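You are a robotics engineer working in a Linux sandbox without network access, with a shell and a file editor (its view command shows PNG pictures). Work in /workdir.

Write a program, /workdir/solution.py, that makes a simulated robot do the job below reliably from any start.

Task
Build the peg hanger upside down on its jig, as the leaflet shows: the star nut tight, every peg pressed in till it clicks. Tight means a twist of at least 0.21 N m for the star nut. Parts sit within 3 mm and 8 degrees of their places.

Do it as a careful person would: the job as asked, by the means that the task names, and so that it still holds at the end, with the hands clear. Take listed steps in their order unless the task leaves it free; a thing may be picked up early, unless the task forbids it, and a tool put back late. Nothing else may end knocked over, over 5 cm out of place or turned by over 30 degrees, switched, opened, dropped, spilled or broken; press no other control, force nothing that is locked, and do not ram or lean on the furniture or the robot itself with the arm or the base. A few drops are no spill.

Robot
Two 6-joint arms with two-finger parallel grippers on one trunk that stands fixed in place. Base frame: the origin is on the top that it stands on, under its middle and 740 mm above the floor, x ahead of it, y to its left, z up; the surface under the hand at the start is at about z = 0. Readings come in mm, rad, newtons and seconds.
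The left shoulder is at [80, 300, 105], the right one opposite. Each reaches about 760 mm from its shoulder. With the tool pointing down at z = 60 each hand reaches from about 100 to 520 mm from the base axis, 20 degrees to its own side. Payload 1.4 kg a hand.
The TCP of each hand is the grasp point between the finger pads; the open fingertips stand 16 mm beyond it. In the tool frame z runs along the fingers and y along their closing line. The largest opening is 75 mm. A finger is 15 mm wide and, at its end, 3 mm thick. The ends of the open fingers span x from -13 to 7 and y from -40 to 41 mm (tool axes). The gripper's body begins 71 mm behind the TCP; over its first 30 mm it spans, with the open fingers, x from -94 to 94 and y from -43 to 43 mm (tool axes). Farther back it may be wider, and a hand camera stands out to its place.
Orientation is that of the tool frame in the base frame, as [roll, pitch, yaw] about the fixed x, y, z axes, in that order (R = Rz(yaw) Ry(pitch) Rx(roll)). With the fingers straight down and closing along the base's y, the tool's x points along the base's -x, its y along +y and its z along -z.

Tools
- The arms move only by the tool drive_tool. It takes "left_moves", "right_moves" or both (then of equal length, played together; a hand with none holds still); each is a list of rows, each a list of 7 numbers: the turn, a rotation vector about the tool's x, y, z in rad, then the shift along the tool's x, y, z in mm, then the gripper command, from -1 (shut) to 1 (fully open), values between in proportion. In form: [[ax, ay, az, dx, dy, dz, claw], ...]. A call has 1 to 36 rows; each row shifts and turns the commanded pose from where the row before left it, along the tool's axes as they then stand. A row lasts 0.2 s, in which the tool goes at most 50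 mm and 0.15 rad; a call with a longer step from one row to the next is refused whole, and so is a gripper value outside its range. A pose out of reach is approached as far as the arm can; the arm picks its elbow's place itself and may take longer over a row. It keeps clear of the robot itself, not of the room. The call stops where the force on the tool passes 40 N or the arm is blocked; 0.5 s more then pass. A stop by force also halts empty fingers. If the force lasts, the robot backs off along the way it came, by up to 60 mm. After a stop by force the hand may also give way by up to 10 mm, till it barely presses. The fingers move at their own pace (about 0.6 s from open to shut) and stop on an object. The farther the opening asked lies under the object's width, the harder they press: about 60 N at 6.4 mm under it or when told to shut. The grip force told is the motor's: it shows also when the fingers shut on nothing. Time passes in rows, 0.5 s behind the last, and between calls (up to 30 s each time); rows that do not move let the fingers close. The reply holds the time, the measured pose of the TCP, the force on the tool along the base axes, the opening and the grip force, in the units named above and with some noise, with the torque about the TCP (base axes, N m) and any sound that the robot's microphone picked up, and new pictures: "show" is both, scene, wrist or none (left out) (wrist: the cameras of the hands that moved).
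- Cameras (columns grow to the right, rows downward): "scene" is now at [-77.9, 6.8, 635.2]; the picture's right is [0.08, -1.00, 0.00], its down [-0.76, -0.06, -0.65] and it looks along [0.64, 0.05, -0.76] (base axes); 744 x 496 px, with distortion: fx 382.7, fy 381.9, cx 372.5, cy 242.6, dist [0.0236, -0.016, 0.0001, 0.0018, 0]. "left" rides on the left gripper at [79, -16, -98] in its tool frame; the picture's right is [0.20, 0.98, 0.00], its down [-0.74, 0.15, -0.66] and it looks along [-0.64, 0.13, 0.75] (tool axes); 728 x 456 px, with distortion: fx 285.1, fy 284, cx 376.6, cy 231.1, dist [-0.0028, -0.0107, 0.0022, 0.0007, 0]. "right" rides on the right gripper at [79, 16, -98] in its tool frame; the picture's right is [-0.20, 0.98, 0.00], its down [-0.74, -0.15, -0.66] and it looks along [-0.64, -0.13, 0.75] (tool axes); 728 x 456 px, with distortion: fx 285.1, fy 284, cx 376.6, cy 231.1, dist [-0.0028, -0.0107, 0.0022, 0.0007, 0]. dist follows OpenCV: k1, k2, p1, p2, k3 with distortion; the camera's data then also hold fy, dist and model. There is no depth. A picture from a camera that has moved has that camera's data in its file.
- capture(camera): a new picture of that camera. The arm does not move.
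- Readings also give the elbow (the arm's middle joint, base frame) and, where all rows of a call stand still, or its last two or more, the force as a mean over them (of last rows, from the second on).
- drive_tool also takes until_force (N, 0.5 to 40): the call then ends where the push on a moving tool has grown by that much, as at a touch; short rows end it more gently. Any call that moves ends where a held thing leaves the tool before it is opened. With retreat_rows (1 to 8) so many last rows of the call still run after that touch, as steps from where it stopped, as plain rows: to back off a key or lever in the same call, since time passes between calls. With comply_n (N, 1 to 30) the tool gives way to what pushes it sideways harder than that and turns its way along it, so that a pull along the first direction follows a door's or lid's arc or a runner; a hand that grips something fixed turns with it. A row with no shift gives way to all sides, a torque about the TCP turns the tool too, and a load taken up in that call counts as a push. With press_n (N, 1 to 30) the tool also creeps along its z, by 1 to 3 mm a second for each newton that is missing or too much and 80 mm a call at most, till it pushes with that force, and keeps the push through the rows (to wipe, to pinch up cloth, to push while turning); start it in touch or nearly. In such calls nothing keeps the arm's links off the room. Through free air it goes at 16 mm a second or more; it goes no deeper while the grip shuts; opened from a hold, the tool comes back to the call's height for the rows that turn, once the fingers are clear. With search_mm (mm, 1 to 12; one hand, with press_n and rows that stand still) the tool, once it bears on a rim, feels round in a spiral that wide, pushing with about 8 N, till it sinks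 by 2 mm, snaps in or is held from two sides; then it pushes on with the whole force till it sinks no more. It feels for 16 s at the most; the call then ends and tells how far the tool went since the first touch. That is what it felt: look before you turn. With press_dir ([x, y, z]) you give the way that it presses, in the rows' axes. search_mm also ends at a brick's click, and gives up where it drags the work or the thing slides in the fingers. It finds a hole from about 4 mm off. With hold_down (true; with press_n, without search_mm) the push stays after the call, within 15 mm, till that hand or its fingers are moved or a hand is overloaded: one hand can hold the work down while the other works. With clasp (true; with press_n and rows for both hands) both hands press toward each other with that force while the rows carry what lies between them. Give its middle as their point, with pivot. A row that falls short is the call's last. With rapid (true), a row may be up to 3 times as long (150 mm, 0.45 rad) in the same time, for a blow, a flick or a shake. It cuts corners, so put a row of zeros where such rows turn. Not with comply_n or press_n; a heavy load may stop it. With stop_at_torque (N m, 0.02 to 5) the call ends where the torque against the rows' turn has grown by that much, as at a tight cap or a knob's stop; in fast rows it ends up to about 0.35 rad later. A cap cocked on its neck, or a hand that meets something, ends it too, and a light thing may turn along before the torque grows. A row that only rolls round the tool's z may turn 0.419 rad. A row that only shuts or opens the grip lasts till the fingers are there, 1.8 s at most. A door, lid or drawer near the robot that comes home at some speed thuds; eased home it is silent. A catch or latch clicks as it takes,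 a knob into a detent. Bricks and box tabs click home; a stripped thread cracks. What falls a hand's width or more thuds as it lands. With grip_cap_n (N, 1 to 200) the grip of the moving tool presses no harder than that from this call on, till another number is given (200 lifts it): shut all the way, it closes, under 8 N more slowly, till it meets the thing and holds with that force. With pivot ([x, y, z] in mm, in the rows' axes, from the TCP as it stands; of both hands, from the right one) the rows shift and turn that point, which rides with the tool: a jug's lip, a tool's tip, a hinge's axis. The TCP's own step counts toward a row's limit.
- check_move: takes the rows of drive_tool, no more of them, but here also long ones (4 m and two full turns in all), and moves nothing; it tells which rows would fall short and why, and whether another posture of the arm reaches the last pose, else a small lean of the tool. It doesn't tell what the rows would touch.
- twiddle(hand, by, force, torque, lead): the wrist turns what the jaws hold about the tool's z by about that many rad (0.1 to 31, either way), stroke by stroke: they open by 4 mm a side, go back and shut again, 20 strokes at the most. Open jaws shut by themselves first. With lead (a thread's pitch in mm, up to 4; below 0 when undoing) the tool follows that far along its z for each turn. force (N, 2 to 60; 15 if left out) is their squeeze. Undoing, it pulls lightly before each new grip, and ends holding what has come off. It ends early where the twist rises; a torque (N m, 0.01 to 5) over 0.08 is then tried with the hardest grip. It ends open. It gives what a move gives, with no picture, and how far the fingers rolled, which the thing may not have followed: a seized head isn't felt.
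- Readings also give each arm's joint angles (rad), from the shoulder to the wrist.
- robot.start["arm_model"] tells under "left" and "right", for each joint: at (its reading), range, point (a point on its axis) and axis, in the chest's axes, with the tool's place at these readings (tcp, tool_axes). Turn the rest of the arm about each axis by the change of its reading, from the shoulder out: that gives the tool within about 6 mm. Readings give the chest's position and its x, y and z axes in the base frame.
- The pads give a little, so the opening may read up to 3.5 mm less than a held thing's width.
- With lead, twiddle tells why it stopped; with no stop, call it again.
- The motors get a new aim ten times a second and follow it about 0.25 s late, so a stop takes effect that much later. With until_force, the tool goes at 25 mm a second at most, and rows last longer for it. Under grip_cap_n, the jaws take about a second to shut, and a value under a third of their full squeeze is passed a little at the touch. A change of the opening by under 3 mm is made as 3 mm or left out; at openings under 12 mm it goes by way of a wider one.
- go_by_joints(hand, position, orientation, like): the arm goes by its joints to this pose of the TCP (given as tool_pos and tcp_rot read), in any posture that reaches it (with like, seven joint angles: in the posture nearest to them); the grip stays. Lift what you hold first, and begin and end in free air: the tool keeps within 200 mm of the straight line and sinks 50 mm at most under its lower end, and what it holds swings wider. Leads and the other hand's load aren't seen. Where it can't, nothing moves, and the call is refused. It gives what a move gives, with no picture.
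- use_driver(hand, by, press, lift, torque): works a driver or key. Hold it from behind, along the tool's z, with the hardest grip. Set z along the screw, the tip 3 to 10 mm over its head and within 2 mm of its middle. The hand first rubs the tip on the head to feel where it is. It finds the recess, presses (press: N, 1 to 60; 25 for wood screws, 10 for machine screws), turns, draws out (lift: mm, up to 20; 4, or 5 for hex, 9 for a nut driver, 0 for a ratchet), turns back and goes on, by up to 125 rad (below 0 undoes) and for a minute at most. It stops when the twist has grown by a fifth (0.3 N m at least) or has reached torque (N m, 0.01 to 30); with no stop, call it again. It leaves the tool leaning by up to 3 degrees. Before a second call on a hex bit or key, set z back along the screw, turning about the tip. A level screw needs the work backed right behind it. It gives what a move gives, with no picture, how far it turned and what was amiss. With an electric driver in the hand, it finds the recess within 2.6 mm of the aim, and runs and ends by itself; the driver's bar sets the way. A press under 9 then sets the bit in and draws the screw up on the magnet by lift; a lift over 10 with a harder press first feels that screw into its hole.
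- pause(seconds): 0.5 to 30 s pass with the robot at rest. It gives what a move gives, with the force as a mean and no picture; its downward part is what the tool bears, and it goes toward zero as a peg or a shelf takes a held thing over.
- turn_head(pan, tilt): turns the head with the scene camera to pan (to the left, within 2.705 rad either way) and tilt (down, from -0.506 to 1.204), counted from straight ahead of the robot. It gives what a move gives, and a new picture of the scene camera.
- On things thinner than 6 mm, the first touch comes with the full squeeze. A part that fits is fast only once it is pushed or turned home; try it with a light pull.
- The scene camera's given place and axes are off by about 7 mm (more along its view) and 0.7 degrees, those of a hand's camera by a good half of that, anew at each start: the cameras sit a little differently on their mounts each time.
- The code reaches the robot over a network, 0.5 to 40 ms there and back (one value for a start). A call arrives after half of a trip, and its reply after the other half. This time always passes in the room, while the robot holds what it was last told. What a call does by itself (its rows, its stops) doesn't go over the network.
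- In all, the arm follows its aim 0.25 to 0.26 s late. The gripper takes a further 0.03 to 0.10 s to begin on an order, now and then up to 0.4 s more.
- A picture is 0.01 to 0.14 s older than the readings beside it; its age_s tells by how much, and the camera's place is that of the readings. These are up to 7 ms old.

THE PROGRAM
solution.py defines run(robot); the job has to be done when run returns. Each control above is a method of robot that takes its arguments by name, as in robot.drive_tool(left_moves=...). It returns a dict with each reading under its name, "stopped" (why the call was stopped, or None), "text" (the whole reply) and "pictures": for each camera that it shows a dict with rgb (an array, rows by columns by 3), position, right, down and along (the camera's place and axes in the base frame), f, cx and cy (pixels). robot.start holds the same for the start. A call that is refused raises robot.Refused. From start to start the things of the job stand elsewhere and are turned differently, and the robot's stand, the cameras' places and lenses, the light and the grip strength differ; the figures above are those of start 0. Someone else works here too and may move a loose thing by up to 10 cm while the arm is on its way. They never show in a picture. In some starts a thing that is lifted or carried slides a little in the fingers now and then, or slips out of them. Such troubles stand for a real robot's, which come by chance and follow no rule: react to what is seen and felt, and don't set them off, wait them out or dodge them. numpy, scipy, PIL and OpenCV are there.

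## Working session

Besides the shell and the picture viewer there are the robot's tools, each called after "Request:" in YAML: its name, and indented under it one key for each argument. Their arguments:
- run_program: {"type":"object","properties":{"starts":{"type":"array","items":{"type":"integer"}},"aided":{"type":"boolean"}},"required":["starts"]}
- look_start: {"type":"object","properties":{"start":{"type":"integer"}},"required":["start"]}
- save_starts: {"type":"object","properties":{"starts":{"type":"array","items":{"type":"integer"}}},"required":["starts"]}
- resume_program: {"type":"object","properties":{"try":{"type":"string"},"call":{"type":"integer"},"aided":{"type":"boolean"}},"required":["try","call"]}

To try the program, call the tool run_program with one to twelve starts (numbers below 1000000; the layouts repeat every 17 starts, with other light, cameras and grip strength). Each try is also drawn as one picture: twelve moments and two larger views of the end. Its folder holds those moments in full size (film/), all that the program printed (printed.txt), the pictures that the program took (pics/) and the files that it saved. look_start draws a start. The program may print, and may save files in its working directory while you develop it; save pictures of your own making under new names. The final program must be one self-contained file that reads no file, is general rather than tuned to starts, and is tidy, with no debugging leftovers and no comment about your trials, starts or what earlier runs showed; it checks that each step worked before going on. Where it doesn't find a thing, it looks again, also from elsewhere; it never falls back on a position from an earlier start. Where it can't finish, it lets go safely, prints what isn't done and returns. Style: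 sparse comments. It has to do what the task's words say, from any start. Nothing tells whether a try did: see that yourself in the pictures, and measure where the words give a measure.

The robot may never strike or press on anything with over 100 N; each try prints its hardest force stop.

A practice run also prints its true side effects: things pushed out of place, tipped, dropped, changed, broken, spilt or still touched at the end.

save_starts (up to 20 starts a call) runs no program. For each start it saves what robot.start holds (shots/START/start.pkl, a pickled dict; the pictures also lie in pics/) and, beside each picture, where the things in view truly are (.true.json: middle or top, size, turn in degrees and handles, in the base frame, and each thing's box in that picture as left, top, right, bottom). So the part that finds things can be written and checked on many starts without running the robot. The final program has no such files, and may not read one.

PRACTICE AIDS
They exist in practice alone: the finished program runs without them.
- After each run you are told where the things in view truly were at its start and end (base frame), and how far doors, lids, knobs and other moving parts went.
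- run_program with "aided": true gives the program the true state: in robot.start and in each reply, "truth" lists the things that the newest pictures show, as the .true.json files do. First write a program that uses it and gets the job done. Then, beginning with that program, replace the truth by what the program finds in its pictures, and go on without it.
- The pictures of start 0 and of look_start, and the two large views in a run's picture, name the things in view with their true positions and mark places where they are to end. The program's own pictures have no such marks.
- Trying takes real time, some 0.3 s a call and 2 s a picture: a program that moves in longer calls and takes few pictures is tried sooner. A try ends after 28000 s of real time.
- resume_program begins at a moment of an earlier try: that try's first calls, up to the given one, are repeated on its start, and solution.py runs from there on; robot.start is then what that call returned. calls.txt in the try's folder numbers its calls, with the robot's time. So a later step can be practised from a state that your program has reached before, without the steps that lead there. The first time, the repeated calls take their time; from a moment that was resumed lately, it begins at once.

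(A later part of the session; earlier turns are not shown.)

Request:
run_program:
  starts: [0]

```text
start 0: the program ran to its end; ended at 174 s after 173 calls; force stops 0; side effects: none; picture: runs/007_start0/film.png
truly, at the start (base frame, mm): hanger arm middle [262.0, 235.0, 9.0], turned 8.0 degrees; hanger arm middle [332.0, 318.0, 9.0], turned 25.0 degrees; hanger arm middle [323.0, 397.0, 9.0], turned -178.0 degrees; hanger arm middle [254.0, 465.0, 9.0], turned -10.0 degrees; lock disc middle [459.0, 315.0, 9.0], turned -89.0 degrees; large yellow peg middle [167.0, -239.0, 43.0], turned -92.0 degrees; small red peg middle [169.0, -187.0, 34.0], turned -92.0 degrees; large yellow peg middle [221.0, -189.0, 43.0], turned -92.0 degrees; small red peg middle [165.0, -290.0, 34.0], turned -92.0 degrees; large yellow peg middle [273.0, -191.0, 43.0], turned -92.0 degrees; small red peg middle [219.0, -241.0, 34.0], turned -92.0 degrees; large yellow peg middle [269.0, -295.0, 43.0], turned -92.0 degrees; small red peg middle [271.0, -243.0, 34.0], turned -92.0 degrees; star nut middle [405.0, -138.0, 17.0], turned -66.0 degrees; green peg middle [217.0, -293.0, 39.0], turned -92.0 degrees; peg stand middle [219.0, -241.0, 8.0], turned -92.0 degrees
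truly, at the end (base frame, mm): hanger arm middle [381.0, 113.0, 102.0], turned 45.0 degrees; hanger arm middle [383.0, -13.0, 102.0], turned -45.0 degrees; hanger arm middle [256.0, -13.0, 102.0], turned -135.0 degrees; lock disc middle [459.0, 315.0, 9.0], turned -89.0 degrees; large yellow peg middle [167.0, -239.0, 43.0], turned -92.0 degrees; small red peg middle [169.0, -187.0, 34.0], turned -92.0 degrees; large yellow peg middle [221.0, -189.0, 43.0], turned -92.0 degrees; small red peg middle [165.0, -290.0, 34.0], turned -92.0 degrees; large yellow peg middle [273.0, -191.0, 43.0], turned -92.0 degrees; small red peg middle [219.0, -241.0, 34.0], turned -92.0 degrees; large yellow peg middle [269.0, -295.0, 43.0], turned -92.0 degrees; small red peg middle [271.0, -243.0, 34.0], turned -92.0 degrees; star nut middle [405.0, -138.0, 17.0], turned -66.0 degrees; green peg middle [217.0, -293.0, 39.0], turned -92.0 degrees; hanger hub middle [319.0, 50.0, 72.0], turned -45.0 degrees; peg stand middle [219.0, -241.0, 8.0], turned -92.0 degrees
Traceback (most recent call last):
  File "solution.py", line 1596, in run
    experiment(robot)
    ~~~~~~~~~~^^^^^^^
  File "solution.py", line 1606, in experiment
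    arm, grasp, seat = job.fetch('bar'); part = arm.held
                       ~~~~~~~~~^^^^^^^
  File "solution.py", line 1462, in fetch
    _, (part, j, arm, grasp) = plan_step(self.arms, parts, seats, self.standing(*parts))
                               ~~~~~~~~~^^^^^^^^^^^^^^^^^^^^^^^^^^^^^^^^^^^^^^^^^^^^^^^^
  File "solution.py", line 1053, in plan_step
    kind = parts[0].kind
           ~~~~~^^^
IndexError: list index out of range
```

```bash
cd /workdir && cut -c1-220 runs/007_start0/trace.txt | head -100
```

```text
[4] survey [('hub', [322.0, 53.0], 44), ('jig', [322.0, 53.0], 44), ('leaflet', [560.0, 122.0], -2), ('stand', [216.0, -236.0], 88), ('yellow', [267.0, -290.0], 88), ('yellow', [165.0, -234.0], 88), ('yellow', [270.0, -1
[11] calibrated left [-0.3 -0.1  0.1 -2.7  0.2 -0.7] [-2.6 -2.8  5.1  0.4 -0.1  0.2] hub [330.9  48.6] 44.966065903740564
[14] look#0 l cam [ 1.6 -1.7 -1.6 -0.1 -0.5 -0.4] ba:0.85/285 ba:0.85/207 di:0.81/127 ba:0.83/235
[17] look#1 l cam [-0.1  0.7 -0.1 -0.2 -0.2 -0.2] hu:0.75/224 ji:0.73/159 ba:0.86/180 ba:0.86/148 ba:0.86/159 di:0.80/18 ba:0.82/100
[17] PICK left bar [399.7 397.8  -0.0] lean 10 at [38.0 -0.0 18.5] heading 180 real 24
[20] look#2 l cam [-0.7  0.0 -0.2  0.1 -0.1 -0.2] ba:0.85/150 ba:0.85/196 ba:0.87/60 di:0.82/131 ba:0.85/122
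[22] look#3 l cam [-0.3  0.0 -0.1  0.0 -0.1 -0.1] ba:0.78/176 ba:0.86/237 ba:0.87/65 di:0.84/132 ba:0.86/167
[24]    settle True miss [-0.3 -0.2 -0.4] lag [-0.3  7.7 -5.3 -2.9 -1.8  2.0]
[30]    settle False miss [0.6 0.0 1.1] lag [ 0.0  7.1 -3.8  5.6  0.1  2.2]
[31]    shut 15.1 59.8
[32]     drive_tool stopped in row 4 (left hand): the held thing left the tool; the commanded pose is now the measured one ['stopped in row 4 (left hand): the held thing left the tool; the commanded pose is now the measu
[32] TROUBLE the left arm was stopped on its way
[32] PICK left bar [288.4 292.9  -0.1] lean 15 at [33.5  0.0 18.8] heading 0 real 36
[35] look#4 l cam [-1.1  0.2 -0.3  0.2 -0.1 -0.5] ji:0.75/39 ba:0.84/94 ba:0.75/83 di:0.79/100 ba:0.87/186 ba*:0.05/241
[35]       hold moved (tool axes) [0.5 0.0 0.1] [ 0.2 -1.0  0.4] part at [210.3 176.7  87.7] [ -6.9   2.2 159.2]
[37] look#5 l cam [-0.3  0.2 -0.0 -0.0 -0.1 -0.2] ba:0.83/32 ba:0.88/117 di:0.85/50 ba:0.87/167 ba*:0.20/206
[37]       hold moved (tool axes) [ 0.9 -0.9  1.6] [-0.2  1.9 -0.3] part at [207.7 175.8  40.6] [ -6.8   2.0 158.9]
[40]    settle True miss [-0.1 -0.2 -0.0] lag [ 2.7 -2.1 -7.0  5.2 -4.1  1.1]
[43]    settle True miss [0.1 0.2 0.5] lag [ 2.4 -5.3 -1.6 -0.4 -5.9  1.9]
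[44]    shut 15.1 59.9
[46] look#6 l cam [ 0.0 -0.2  0.0  0.1  0.0 -0.0] ba:0.87/131 di:0.87/105 ba:0.86/171 ba*:0.86/163
[46]       hold moved (tool axes) [ 1.5 -0.0 -0.8] [ 0.3  0.3 -0.3] part at [140.6 204.4  43.1] [ -0.3   0.1 -20.5]
[48] look#7 l cam [ 1.2 -0.3  0.3  0.1  0.1  0.4] hu:0.71/284 ji:0.75/107 st:0.83/33 ye:0.73/45 ye:0.78/57 ye:0.78/60 re:0.41/36 re:0.78/28 gr:0.66/18 nu:0.90/21 ba*:0.87/160
[48]       hold moved (tool axes) [ 0.1 -0.0 -0.1] [-0.1  0.0  0.1] part at [  1.6 -25.5 140.2] [  0.7  -1.0 -89.9]
[51] look#8 l cam [-0.0  0.1  0.1 -0.0  0.1  0.1] hu:0.67/349 ji:0.82/103 st:0.82/16 ye:0.83/24 ye:0.84/58 ye:0.78/40 re:0.36/34 re:0.81/12 ba*:0.87/149
[51]       hold moved (tool axes) [-0.0 -0.0  0.0] [ 0.0  0.0 -0.0] part at [ -0.9 -25.9 105.9] [  0.6   0.3 -90.0]
[56]    settle False miss [-0.1  0.1 -0.1] lag [ 0.8 -5.6  5.8 -4.7 -3.0 -4.4]
[57] look#9 l cam [ 0.3 -0.1  0.3  0.1  0.0 -0.0] hu:0.66/346 ji:0.83/102 st:0.82/16 ye:0.73/32 ye:0.83/55 ye:0.38/48 re:0.40/28 re:0.86/14 ba*:0.86/155
[57]       hold moved (tool axes) [0.0 0.0 0.0] [ 0.1 -0.0  0.0] part at [  0.3 -26.8 107.2] [  0.3  -0.1 -90.0]
[57] CHECKPOINT over
[58]    12 t 71.8 at [  1.1 -26.4 103.5] [  0.3   0.2 -89.8] lag [-2.4 -2.9 -1.8 -0.5 -1.3 -0.4] F [7.6, -7.1, 3.6] M [0.13, 0.04, 0.07] gap 15.0
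[59]    10 t 72.6 at [ -0.8 -26.1 100.7] [  0.5   0.2 -90.1] lag [ 3.3 -2.6 -5.8  1.3 -3.5 -1.0] F [2.3, -1.1, 1.3] M [0.1, 0.09, -0.06] gap 15.0
[60]    8 t 73.3 at [  0.3 -26.3  98.7] [  0.5   0.2 -90.0] lag [ 0.6 -4.2 -3.2  0.3 -3.3 -0.4] F [2.1, -1.1, 0.7] M [0.03, 0.05, 0.01] gap 15.0
[61] look#10 l cam [-0.0  0.2  0.5  0.0 -0.0  0.0] hu:0.65/369 ji:0.66/95 st:0.82/14 ye:0.80/25 ye:0.79/56 ye:0.83/28 re:0.32/17 re:0.84/10 ba*:0.87/141
[61]       hold moved (tool axes) [-0.0  0.0  0.0] [-0.2  0.0  0.0] part at [  0.2 -26.8  98.6] [  0.6   0.1 -90.0]
[62]    6 t 74.3 at [ -0.8 -26.6  96.7] [  0.6   0.2 -90.0] lag [ 4.3 -7.2  1.6 -3.1 -6.4 -2.4] F [4.6, -2.7, 3.0] M [0.04, 0.09, -0.05] gap 15.0
[63]    4 t 75.1 at [ -0.1 -26.8  94.7] [  0.6   0.1 -90.0] lag [ 2.6 -5.7 -0.9 -0.1 -6.0 -0.8] F [2.7, -2.7, 0.4] M [0.01, 0.02, 0.02] gap 15.0
[64]    2 t 75.8 at [  0.5 -27.3  94.1] [  0.2  -0.2 -90.0] lag [ 1.3 -0.5 -2.9  3.7 -5.8 -0.5] F [4.0, -3.4, 1.5] M [0.02, 0.04, 0.03] gap 15.0
[65]    0 t 76.5 at [  0.3 -27.6  94.2] [ -0.0  -0.4 -90.0] lag [ 1.3  3.6 -0.6  2.3 -4.9 -0.5] F [8.0, -7.9, 4.4] M [0.07, 0.11, -0.02] gap 15.0
[66]    -2 t 77.3 at [ -0.3 -27.4  93.4] [  0.0  -0.4 -90.0] lag [ 2.9  2.6  5.7 -4.0 -5.1 -1.2] F [1.8, -3.0, 2.8] M [0.01, 0.01, 0.02] gap 15.0
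[67]    -4 t 78.0 at [ -0.3 -27.4  93.5] [ -0.2  -0.7 -90.0] lag [ 3.3  9.3  3.8 -2.8 -6.1 -1.5] F [3.1, -2.1, 5.2] M [0.14, 0.14, 0.0] gap 15.0
[68] look#11 l cam [ 0.6  0.2  0.0 -0.0  0.1 -0.0] hu:0.66/376 ji:0.69/97 st:0.81/13 ye:0.78/23 ye:0.81/51 ye:0.83/13 re:0.28/24 re:0.80/9 ba*:0.87/137
[68]       hold moved (tool axes) [-0.0  0.0  0.0] [-0.2  0.0  0.0] part at [  0.2 -27.5  93.7] [ -0.1  -0.9 -89.9]
[69]     t 79.2 at [  0.5 -27.4  93.6] [  0.0  -0.5 -90.0] lag [ 1.6  5.9 -6.5  6.7 -6.4 -0.4] F [-3.9, 3.1, -2.2] M [-0.03, -0.04, 0.04] gap 15.0
[72] look#12 l cam [ 0.1 -0.2  0.5  0.0  0.2  0.0] hu:0.71/236 ji:0.63/119 st:0.83/33 ye:0.71/46 ye:0.83/56 ye:0.79/68 re:0.49/27 re:0.76/38 ba:0.84/212 nu:0.83/27
[72] [-0.1 -0.1  0.7  0.2 -0.0  0.2]
[72] PICK left bar [214.4 225.8  -0.0] lean 10 at [34.0  0.0 18.5] heading 0 real 73
[75] look#13 l cam [-0.0  0.8  0.1  0.0 -0.2 -0.1] hu:0.71/158 ji:0.74/122 ba:0.86/204 di:0.83/78 ba:0.87/148
[77] look#14 l cam [-0.4  0.3  0.2  0.0 -0.0 -0.1] hu:0.65/53 ji:0.66/95 ba:0.81/224 di:0.84/66 ba:0.87/126
[80]    settle True miss [ 0.5  0.2 -0.1] lag [ 7.8 -3.2 -5.9  0.1 -0.2 -3.2]
[83]    settle True miss [-0.2  0.2  0.0] lag [ 7.3 -4.3 -4.5  1.6 -6.7 -8.7]
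[84]    shut 15.0 60.1
[86] look#15 l cam [ 0.2 -0.3 -0.0 -0.0 -0.0  0.0] hu:0.70/54 ji:0.71/116 di:0.85/30 ba:0.87/132 ba*:0.88/163
[86]       hold moved (tool axes) [ 0.1  0.2 -0.7] [ 0.2  0.1 -0.0] part at [ 39.6 209.9  43.1] [  0.1   0.5 -36.9]
[88] look#16 l cam [-1.3 -0.2  0.1 -0.2  0.2  0.1] hu:0.68/257 ji:0.73/116 ba:0.92/70 di:0.75/18 ba*:0.85/166
[88]       hold moved (tool axes) [ 0.1 -0.0 -0.2] [ 0.1  0.1 -0.1] part at [ 26.1   0.6 139.0] [-3.9 -0.8  0.0]
[91] look#17 l cam [-0.5 -0.4 -0.2 -0.1  0.0  0.1] hu:0.66/267 ji:0.56/105 ba:0.86/146 ba*:0.86/163
[91]       hold moved (tool axes) [ 0.0 -0.0 -0.0] [ 0.1  0.0 -0.1] part at [ 26.2   0.1 111.3] [-0.3 -0.1  0.1]
[96]    settle False miss [-0.8  1.2 -1.6] lag [ 2.3 -2.0 -5.0  1.1  0.6 -2.6]
[97] look#18 l cam [-0.3 -0.2 -0.4 -0.0  0.0 -0.0] hu:0.66/268 ji:0.82/90 ba:0.85/153 ba*:0.86/162
[97]       hold moved (tool axes) [-0.0 -0.0  0.0] [ 0.1 -0.0 -0.0] part at [ 27.0   1.2 106.1] [ 0.1 -0.1 -0.0]
[102]    settle False miss [-2.3  0.5 -2.2] lag [ 1.4 -6.5 -1.7  9.6  1.8 -5.1]
[103] look#19 l cam [-0.6  0.7  0.5 -0.0  0.1 -0.1] hu:0.66/270 ji:0.81/90 ba:0.84/159 ba*:0.86/161
[103]       hold moved (tool axes) [-0.0 -0.0  0.1] [ 0.0 -0.0 -0.0] part at [ 26.5   1.7 105.5] [ 0.5  0.0 -0.1]
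[108]    settle False miss [-0.7  0.7 -2.4] lag [  1.2   5.2 -12.3   4.4   2.1  -6.3]
[109] look#20 l cam [ 0.2 -0.3 -0.4  0.0 -0.0  0.1] hu:0.66/271 ji:0.83/90 ba:0.84/162 ba*:0.86/161
[109]       hold moved (tool axes) [-0.0  0.0  0.0] [ 0.0 -0.0  0.0] part at [ 26.5   1.2 105.2] [0.4 0.1 0.1]
[114]    settle False miss [-0.8  0.9 -1.8] lag [ 2.7 -2.2 -5.9  1.6 -3.6 -7.3]
[114] CHECKPOINT over
[115]    12 t 122.2 at [ 25.2   0.3 102.7] [ 0.2  0.1 -0.1] lag [ 4.1 -0.2 -8.9  5.1  0.4 -3.3] F [-3.0, 2.8, -2.4] M [0.01, 0.02, -0.04] gap 15.0
[116]    10 t 122.9 at [ 26.5   0.7 101.1] [0.2 0.1 0.1] lag [ 0.5  0.2 -7.9  4.0  0.4 -1.7] F [2.0, -1.3, 1.1] M [0.06, 0.02, -0.01] gap 15.0
[117]    8 t 123.7 at [26.7  0.5 99.0] [0.2 0.1 0.1] lag [ 0.1 -0.9 -6.7  4.0  0.4 -1.3] F [2.0, -1.4, 0.9] M [0.04, 0.02, 0.02] gap 15.0
[118] look#21 l cam [ 0.1 -0.3 -0.1 -0.1 -0.0  0.0] hu:0.65/288 ji:0.82/84 ba:0.83/172 ba*:0.86/152
[118]       hold moved (tool axes) [-0.0  0.0  0.1] [-0.1 -0.0  0.0] part at [26.6  0.6 98.9] [0.3 0.0 0.0]
[119]    6 t 124.5 at [26.9  0.8 96.8] [ 0.3 -0.0  0.0] lag [ 0.3 -1.0 -7.4  3.4 -1.2 -1.0] F [1.7, -1.4, 0.1] M [0.03, 0.02, -0.03] gap 15.0
[120]    4 t 125.3 at [26.3  0.0 95.9] [0.2 0.0 0.0] lag [ 1.9 -3.1 -0.0 -1.1 -1.0 -2.5] F [1.5, -0.9, 0.8] M [0.0, 0.02, -0.03] gap 15.0
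[121]    2 t 126.0 at [26.6  0.8 93.6] [0.3 0.0 0.0] lag [ 0.9 -1.4 -3.7  0.0 -1.2 -1.6] F [2.1, -1.7, 2.4] M [0.04, 0.0, 0.02] gap 15.0
[122]    0 t 126.7 at [26.6  0.7 93.7] [-0.0 -0.1  0.1] lag [ 1.3  4.0 -2.7 -1.4 -2.0 -3.2] F [4.7, -3.4, 3.8] M [-0.08, 0.09, 0.02] gap 15.0
[123]    -2 t 127.5 at [26.5  0.6 93.6] [-0.2 -0.1  0.1] lag [ 1.3  6.5  1.5 -5.1 -1.3 -2.7] F [2.3, -1.9, 2.8] M [-0.04, 0.06, 0.02] gap 15.0
[124]    -4 t 128.2 at [26.8  0.7 93.6] [-0.4 -0.2  0.1] lag [ 0.5 10.8  3.5 -7.3 -1.4 -2.2] F [5.4, -3.7, 5.0] M [-0.11, 0.14, 0.07] gap 15.0
[125] look#22 l cam [ 0.0 -0.2 -0.2 -0.0 -0.1  0.0] hu:0.65/301 ji:0.75/85 ba:0.82/187 ba*:0.85/147
[125]       hold moved (tool axes) [-0.0  0.0  0.0] [-0.1  0.0  0.0] part at [26.7  0.7 93.6] [-0.3 -0.2  0.0]
[126]     t 129.3 at [26.5  0.7 93.5] [-0.2 -0.2 -0.0] lag [ 2.1  7.6 -8.1  3.9 -2.6 -1.9] F [-1.8, 0.1, -1.3] M [0.03, -0.01, 0.01] gap 15.0
[129] look#23 l cam [-0.6 -0.1  0.9 -0.1  0.2 -0.0] hu:0.69/223 ji:0.60/135 ba:0.91/68 ba:0.85/203 di:0.76/16
[129] [-0.6  0.9  0.4 -0.3 -0.1 -0.2]
[129] PICK left bar [202.4 474.3   0.5] lean 5 at [34.5  0.0 18.0] heading 0 real 121
[132] look#24 l cam [-0.4 -0.3 -0.1  0.1 -0.2 -0.2] ji:0.41/32 di:0.83/34 ba:0.86/203
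[134] look#25 l cam [-0.3 -0.2 -0.2  0.1 -0.1 -0.2] ji:0.46/9 di:0.86/20 ba:0.83/228
[137]    settle True miss [-0.3 -0.9 -0.8] lag [ 0.4  7.1 -7.7  4.8 -0.5 -4.4]
[138]    settle True miss [ 0.1 -0.3  1.0] lag [-0.9  4.7 -0.2 -1.5  3.1 -1.9]
[139]    shut 15.1 60.2
[141] look#26 l cam [-0.3 -0.0 -0.0 -0.1 -0.1 -0.1] ji:0.48/10 di:0.85/67 ba*:0.88/160
[141]       hold moved (tool axes) [ 1.9 -0.7 -1.4] [ 0.2  0.5 -0.5] part at [208.9 390.0  43.7] [ -0.0   0.5 -54.4]
[143] look#27 l cam [ 2.0  0.3 -0.5  0.4 -0.1  0.1] hu:0.71/197 ji:0.65/112 st:0.81/16 ye:0.71/40 ye:0.78/64 re:0.61/35 ba:0.87/246 nu:0.92/15 ba*:0.85/144
[143]       hold moved (tool axes) [ 0.2 -0.0 -0.6] [-0.2  0.4  0.1] part at [-24.9  -2.6 138.8] [ -0.9   6.6 179.8]
[146] look#28 l cam [ 0.6 -0.9 -0.7  0.1  0.2 -0.1] hu:0.67/235 ji:0.62/93 st:0.80/10 ye:0.52/64 ye:0.72/72 re:0.73/32 ba:0.84/222 ba*:0.85/163
[146]       hold moved (tool axes) [-0.0  0.0 -0.0] [-0.1 -0.1  0.1] part at [-27.2   0.6 109.1] [   0.2   -0.2 -180.0]
[151]    settle False miss [-0.2 -0.5 -0.1] lag [ 3.9 -8.8 -9.2  8.4 -3.4 -5.7]
[152] look#29 l cam [ 0.2 -0.0 -0.3  0.0  0.0 -0.0] hu:0.67/236 ji:0.60/94 st:0.80/11 ye:0.71/42 ye:0.71/74 re:0.70/32 ba:0.84/225 ba*:0.84/163
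[152]       hold moved (tool axes) [ 0.0  0.0 -0.0] [-0.0 -0.0  0.1] part at [-27.3  -0.4 107.6] [ -0.1   0.0 179.8]
```

```bash
cd /workdir; ls; wc -l src/*.py dev/*.py; cat build.sh; cat src/a_geom.py src/b_shapes.py
```

```text
build.sh
dev
pics
runs
shots
solution.py
src
start0
  161 src/a_geom.py
  216 src/b_shapes.py
  310 src/c_vision.py
  265 src/d_arm.py
  159 src/e_plan.py
  290 src/f_eyes.py
  122 src/g_job.py
   45 dev/base0.py
   45 dev/bundle.py
   13 dev/crop.py
   16 dev/e1.py
   62 dev/kin.py
   34 dev/kin0.py
   67 dev/models.py
   15 dev/mont.py
   77 dev/trace.py
   18 dev/util.py
   30 dev/vu.py
 1945 total
#!/bin/bash
# build.sh [experiment.py]
cd /workdir
if [ -n "$1" ]; then cat src/*.py dev/trace.py "$1" > solution.py; else cat src/*.py > solution.py; fi
python -c "compile(open('/workdir/solution.py').read(),'s','exec')"
"""Builds the peg hanger on its jig. Lengths are in mm, angles in rad, poses are 4 x 4 matrices."""
import copy
import functools
import itertools
import re

import cv2
import numpy as np
from scipy.optimize import linear_sum_assignment
from scipy.spatial import ConvexHull
from scipy.spatial.transform import Rotation

DEG = np.pi / 180
UP = np.array([0., 0, 1])
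HANDS = ('left', 'right')


# ---------------------------------------------------------------- geometry

def rx(a):
    c, s = np.cos(a), np.sin(a)
    return np.array([[1, 0, 0], [0, c, -s], [0, s, c]])


def ry(a):
    c, s = np.cos(a), np.sin(a)
    return np.array([[c, 0, s], [0, 1, 0], [-s, 0, c]])


def rz(a):
    c, s = np.cos(a), np.sin(a)
    return np.array([[c, -s, 0], [s, c, 0], [0, 0, 1]])


def pose(p=(0, 0, 0), R=None):
    T = np.eye(4)
    T[:3, 3] = p
    if R is not None:
        T[:3, :3] = R
    return T


def inv(T):
    return pose(-T[:3, :3].T @ T[:3, 3], T[:3, :3].T)


def apply(T, X):
    return np.asarray(X, float) @ T[:3, :3].T + T[:3, 3]


def shifted(T, d):
    return pose(T[:3, 3] + d, T[:3, :3])


def rotvec(R):
    return Rotation.from_matrix(R).as_rotvec()


def rotmat(v):
    return cv2.Rodrigues(np.asarray(v, float))[0]


def nudged(T, v):
    """T moved by v = (shift, turn), given in its own axes."""
    return T @ pose(v[:3], rotmat(v[3:]))


def offset(A, B):
    """The v for which nudged(A, v) is B."""
    D = inv(A) @ B
    return np.r_[D[:3, 3], rotvec(D[:3, :3])]


def blend(A, B, s):
    return nudged(A, s * offset(A, B))


def wrap(a, period=2 * np.pi):
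    return (a + period / 2) % period - period / 2


def yaw_of(T):
    return np.arctan2(T[1, 0] - T[0, 1], T[0, 0] + T[1, 1])


def tilt_of(T):
    return np.arccos(np.clip(T[2, 2], -1, 1))


def upright(x, y, z=0., yaw=0.):
    return pose((x, y, z), rz(yaw))


def unit(v):
    v = np.asarray(v, float)
    return v / np.maximum(np.linalg.norm(v, axis=-1, keepdims=True), 1e-12)


def norm(v):
    return np.linalg.norm(v, axis=-1)


# ---------------------------------------------------------------- arm kinematics

BASE = {'left': np.array([60., 300, 0]), 'right': np.array([60., -300, 0])}
SIDE = {'left': 1., 'right': -1.}
FLIP = np.diag([-1., 1, -1])
Q_LOW = np.array([-2.55, -1.535, -1.08, -3.106, -1.535, -2.059])
Q_HIGH = np.array([2.55, 2.059, 1.483, -0.035, 1.535, 2.059])
UPPER, FORE, FORE_ANGLE = 264., np.hypot(245, 60), np.arctan2(245, 60)


def chain(hand, q):
    """A point and the axis of each joint, and the pose of the TCP."""
    R = rz(q[0])
    points, axes = [BASE[hand]], [UP]
    p = BASE[hand] + R @ [20, 0, 105]
    for i, link in ((1, [0, 0, UPPER]), (2, [245, 0, 60]), (3, [0, 0, -74])):
        points.append(p)
        axes.append(R[:, 1])
        R = R @ ry(q[i])
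        p = p + R @ link
    points += [p, p]
    axes.append(R[:, 0])
    R = R @ rx(q[4])
    axes.append(R[:, 2])
    R = R @ rz(q[5])
    return np.array(points), np.array(axes), pose(p + R @ [-44, 0, -166.3], R @ FLIP)


def forward(hand, q):
    return chain(hand, q)[2]


def jacobian(hand, q, at=None):
    points, axes, T = chain(hand, q)
    return np.vstack([np.cross(axes, (T[:3, 3] if at is None else at) - points).T, axes.T])


def inverse(hand, T):
    """Joint angles for a pose of the TCP; beyond reach the elbow's angle comes out past its limit."""
    w = apply(T, [-44, 0, -166.3]) - BASE[hand]
    q1 = np.arctan2(w[1], w[0])
    M = rz(-q1) @ T[:3, :3] @ FLIP
    pitch = np.arctan2(M[0, 2], M[2, 2])
    x = np.hypot(w[0], w[1]) - 20 + 74 * np.sin(pitch)
    z = w[2] - 105 + 74 * np.cos(pitch)
    c = (x * x + z * z - UPPER ** 2 - FORE ** 2) / (2 * UPPER * FORE)
    bend = np.arccos(np.clip(c, -1, 1)) - max(c - 1, 0)
    q2 = np.arctan2(x, z) - np.arctan2(FORE * np.sin(bend), UPPER + FORE * np.cos(bend))
    q3 = bend - FORE_ANGLE
    return np.array([q1, q2, q3, pitch - q2 - q3, np.arcsin(np.clip(-M[1, 2], -1, 1)), np.arctan2(M[1, 0], M[1, 1])])


def joint_room(q):
    return min(np.min(q - Q_LOW), np.min(Q_HIGH - q))


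def pointing(heading, lean):
    """Tool axes with the fingers leaning from straight down toward the heading, closing level."""
    return rz(heading) @ ry(-lean) @ FLIP


# ---------------------------------------------------------------- shapes of the parts

def ring(r, count, centre=(0, 0)):
    a = np.arange(count) * 2 * np.pi / count
    return np.c_[r * np.cos(a), r * np.sin(a)] + centre


def rounded(x0, x1, y0, y1, r, count=4):
    a = np.linspace(0, np.pi / 2, count + 1)
    corners = ((x1 - r, y1 - r), (x0 + r, y1 - r), (x0 + r, y0 + r), (x1 - r, y0 + r))
    return np.vstack([np.c_[np.cos(a + k * np.pi / 2), np.sin(a + k * np.pi / 2)] * r + c for k, c in enumerate(corners)])


def oblong(x0, x1, y0, y1):
    return np.array([[x1, y1], [x0, y1], [x0, y0], [x1, y0]], float)


def at_level(outline, z):
    return np.c_[outline, np.full(len(outline), z)]


class Shape:
    """Points along the edges of a part, and the convex solids that hide what lies behind them."""
    PLANES = 18

    def __init__(self, colour, spacing=1.5):
        self.colour, self.step = colour, spacing
        self.rows, self.hulls, self.blocks = [], [], []

    def edge(self, a, b, n1, n2, T, weight=1., inner=0):
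        length = norm(b - a)
        count = max(1, round(length / self.step + 0.013))
        if weight > 0:
            smooth = np.dot(n1, n2) > 0.85
            rest = np.r_[T[:3, :3] @ (b - a) / length, T[:3, :3] @ n1, T[:3, :3] @ n2, smooth, length / count, weight, inner]
            s = (np.arange(count)[:, None] + 0.5) / count
            self.rows.append(np.c_[apply(T, a + s * (b - a)), np.tile(rest, (count, 1))])

    def solid(self, corners, T=np.eye(4)):
        self.hulls.append(apply(T, corners))

    def loft(self, loops, T=np.eye(4), foot=1., top=1., weight=1.):
        """Edges of a closed skin over anticlockwise loops of points, from the lowest up."""
        loops = np.array(loops)
        ahead = np.roll(loops, -1, 1)
        sides = unit(np.cross(ahead[1:] - loops[:-1], loops[1:] - ahead[:-1]))
        faces = np.concatenate([np.broadcast_to(-UP, sides[:1].shape), sides, np.broadcast_to(UP, sides[:1].shape)])
        for k, i in itertools.product(range(len(loops)), range(loops.shape[1])):
            part = foot if k == 0 else top if k == len(loops) - 1 else 1
            self.edge(loops[k, i], ahead[k, i], faces[k, i], faces[k + 1, i], T, weight * part)
            if k:
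                self.edge(loops[k - 1, i], loops[k, i], sides[k - 1, i - 1], sides[k - 1, i], T, weight)

    def prism(self, outline, z0, z1, T=np.eye(4), solid=None, **weights):
        self.loft([at_level(outline, z0), at_level(outline, z1)], T, **weights)
        solid = outline if solid is None else solid
        if len(solid):
            self.solid(np.vstack([at_level(solid, z0), at_level(solid, z1)]), T)

    def lathe(self, profile, centre=(0, 0), T=np.eye(4), **weights):
        """A round body from (radius, z) pairs."""
        wide = max(r for r, _ in profile)
        count = 24 if wide < 14 else 96
        self.loft([at_level(ring(r * (1 + 3.3 / count ** 2), count, centre), z) for r, z in profile], T, **weights)
        (r0, z0), (r1, z1) = profile[0], profile[-1]
        z1 -= (wide - r1) / 2
        self.solid(np.vstack([at_level(ring(wide, 16, centre), z) for z in (z0 + (wide - r0) / 2, z1)]), T)

    def hole(self, r, z, centre=(0, 0), T=np.eye(4), weight=1.):
        rim = at_level(ring(r * 1.008, 20, centre), z)
        for a, b in zip(rim, np.roll(rim, -1, 0)):
            self.edge(a, b, UP, unit(np.r_[centre, z] - (a + b) / 2), T, weight, inner=1)

    def block(self, x0, x1, half, z0, z1, corner=0., T=np.eye(4)):
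        """A box with rounded upright edges that the arms have to keep clear of."""
        self.blocks.append((T @ pose(((x0 + x1) / 2, 0, (z0 + z1) / 2)), ((x1 - x0) / 2, half, (z1 - z0) / 2, corner)))

    def post(self, r, z0, z1, x=0., T=np.eye(4)):
        self.block(x - r, x + r, r, z0, z1, r, T)

    def done(self, balls=()):
        self.balls = np.array(balls, float).reshape(-1, 4)
        self.corners = np.vstack(self.hulls)
        self.middle = (self.corners.min(0) + self.corners.max(0)) / 2
        rows = np.vstack(self.rows)
        self.points, self.tangents, self.normal1, self.normal2 = (rows[:, k:k + 3] for k in (0, 3, 6, 9))
        self.smooth, self.spacing, self.weight, self.inner = rows[:, 12] > 0, rows[:, 13], rows[:, 14], rows[:, 15]
        self.rank = np.arange(len(rows)) * 0.618034 % 1
        planes = []
        for corners in self.hulls:
            eq = np.unique(ConvexHull(corners).equations.round(6), axis=0)
            planes.append(np.resize(eq, (self.PLANES, 4)) + [0, 0, 0, 0.2])
        centres = np.array([(c.min(0) + c.max(0)) / 2 for c in self.hulls])
        self.solids = np.array(planes), centres, np.array([norm(c - m).max() for c, m in zip(self.hulls, centres)])
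        return self


JIG_Z, PLATE_Z, STUD_Z, PIN_AT, PIN_HEIGHT = 88.2, 93., 139.3, 27., 12.1
BAR_TOP, SOCKET_TOP, SOCKET_AT = 13.4, 17.6, {'yellow': 63.1, 'red': 123.2}
DISC_TOP, NUT_TOP, STEM = 17.8, 33., 10.
PEG_HEIGHT = {'yellow': 65.2, 'red': 48.8, 'green': 57.1}
STAND_TOP, STAND_PITCH = 15., 52.
QUARTERS = [upright(0, 0, 0, k * np.pi / 2) for k in range(4)]


def hub_shape():
    s = Shape('teal')
    s.lathe([(43.75, PLATE_Z - 4.6), (43.75, PLATE_Z)], foot=.3)
    s.lathe([(3.7, PLATE_Z), (3.7, STUD_Z - 1.2), (2.7, STUD_Z)], foot=.3)
    s.post(44, JIG_Z, PLATE_Z)
    s.post(4, PLATE_Z, STUD_Z)
    for T in QUARTERS:
        top = PLATE_Z + PIN_HEIGHT
        s.lathe([(2.8, PLATE_Z), (2.8, top - 1), (2, top)], (PIN_AT, 0), T, foot=.5)
        for y0, y1 in ((9.35, 12), (-12, -9.35)):
            s.prism(oblong(31.85, 41.05, y0, y1), PLATE_Z, PLATE_Z + 8.3, T, foot=.5)
        s.post(3, PLATE_Z, top, PIN_AT, T)
        s.block(32, 41, 12, PLATE_Z, PLATE_Z + 8.3, T=T)
    return s.done()


def jig_shape():
    s, askew = Shape('wood', 3), upright(0, 0, 0, np.pi / 4)
    outline = np.vstack([apply(askew @ T, [[130.4, -102.3, 0], [130.4, 102.3, 0]])[:, :2] for T in QUARTERS])
    s.prism(outline, JIG_Z - 14, JIG_Z, foot=.3, weight=.5)
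    s.block(-131, 131, 131, 0, JIG_Z, 40, askew)
    for T in QUARTERS:
        s.prism(oblong(65.25, 159.9, -13.65, 13.65), JIG_Z, PLATE_Z - .15, T, foot=.3, weight=.5)
        s.block(65, 160, 14, JIG_Z, PLATE_Z, T=T)
    return s.done()


def bar_shape():
    s = Shape('white')
    s.prism(rounded(-11.15, 135, -8, 8, 4.4, 3), 0, BAR_TOP, foot=.5)
    s.hole(3.5, BAR_TOP, weight=2)
    for x in SOCKET_AT.values():
        s.lathe([(7.85, BAR_TOP), (7.85, SOCKET_TOP)], (x, 0), foot=.3)
        s.hole(2.95, SOCKET_TOP, (x, 0), weight=2)
    s.block(-11, 135, 8, 0, SOCKET_TOP, 4)
    return s.done([(x, 0, 8, 10) for x in np.linspace(-3, 127, 12)])


def disc_shape():
    s = Shape('teal')
    s.lathe([(40, 0), (40, 4.6)], foot=.5)
    s.lathe([(13, 4.6), (13, DISC_TOP)], foot=.5)
    s.hole(4.45, DISC_TOP, weight=2)
    s.post(40, 0, 5)
    s.post(13, 5, DISC_TOP)
    return s.done([(x, y, 3, 6) for x, y in np.vstack([ring(35, 18), ring(22, 10)])] + [(0, 0, 9, 12)])


def nut_shape():
    s = Shape('white', 1.2)
    star = 17 + np.cos(np.arange(72) * np.pi / 6)[:, None]
    s.loft([at_level(ring(1, 72) * (star - cut), z) for cut, z in ((0, 0), (0, 19.3), (1, 20.3))], foot=.5)
    s.solid(np.vstack([at_level(ring(17.4, 6), z) for z in (0, 20)]))
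    s.lathe([(9.05, 20.3), (9.05, NUT_TOP)], foot=.3)
    s.hole(4.2, NUT_TOP, weight=2)
    s.post(18, 0, 20.3)
    s.post(9, 20.3, NUT_TOP)
    return s.done([(x, y, 9, 11) for x, y in ring(9, 6)] + [(0, 0, 25, 10)])


def peg_shape(colour):
    """The origin is under the flange; x stands square on the two flat faces."""
    s, height = Shape(colour, 1.2), PEG_HEIGHT[colour]
    side = [(y, 4.1 + k * (height - 4.1)) for y, k in ((8.85, 0), (7.55, .48), (6.3, .69), (2.4, 1))]
    other = [(-y, z) for y, z in side[::-1]]
    crotch = 4.1 + .49 * (height - 4.1)
    outline = side + [(0, height - 2.7)] + other + [(-5.4, 4.1), (-1.7, crotch), (1.7, crotch), (5.4, 4.1)]
    solid = side[:3] + [(2.4, height - 2.7), (-2.4, height - 2.7)] + other[1:]
    s.prism(np.array(outline), -6.55, 6.55, pose(R=np.roll(np.eye(3), 1, 0)), np.array(solid))
    s.lathe([(7.3, 0), (7.3, 5)], foot=.5)
    s.lathe([(2.2, -STEM), (3, .8 - STEM), (3, 0)], top=0)
    s.block(-7, 7, 9, 0, .7 * height)
    s.block(-7, 7, 5, .7 * height, height)
    return s.done([(0, 0, z, 9) for z in np.linspace(7, height - 7, 5)] + [(0, 0, 3 - STEM, 3)])


def stand_shape():
    s = Shape('wood', 3)
    s.prism(rounded(-78, 78, -78, 78, 4.8, 3), 0, STAND_TOP, foot=.3, weight=.5)
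    s.block(-78, 78, 78, 0, STAND_TOP)
    return s.done()


SHEET = pose(R=ry(25 * DEG))


def leaflet_shape():
    """The origin is the middle of the sheet's foot; it leans back along x."""
    s = Shape('white', 4)
    s.prism(oblong(0, 3, -210, 210), 0, 297, SHEET, weight=.5)
    s.block(-5, 40, 215, 0, 302, T=SHEET)
    s.block(60, 200, 215, 0, 100)
    return s.done()


def finger_shape(side):
    s = Shape('dark', 2)
    levels = ((-38, -54.1, 4.85, 2.4, 18.3), (-12.9, -31.2, 5, 1.1, 7.7), (13.5, -7, 5.1, -.3, 2.9))
    loops = [at_level(oblong(x0, x1, *sorted((side * y0, side * y1))), z) for z, x0, x1, y0, y1 in levels]
    s.loft(loops, foot=0)
    root = [(x, side * y, z) for x in (-90, 6) for y in (3, 27) for z in (-60, -80)]
    for corners in (np.vstack(loops[1:]), np.vstack(loops[:2]), np.vstack([loops[0], root])):
        s.solid(corners)
    return s.done()


SHAPES = dict(hub=hub_shape(), jig=jig_shape(), bar=bar_shape(), disc=disc_shape(), nut=nut_shape(),
              stand=stand_shape(), leaflet=leaflet_shape(), **{c: peg_shape(c) for c in PEG_HEIGHT})
FINGERS = {side: finger_shape(side) for side in (1, -1)}
```

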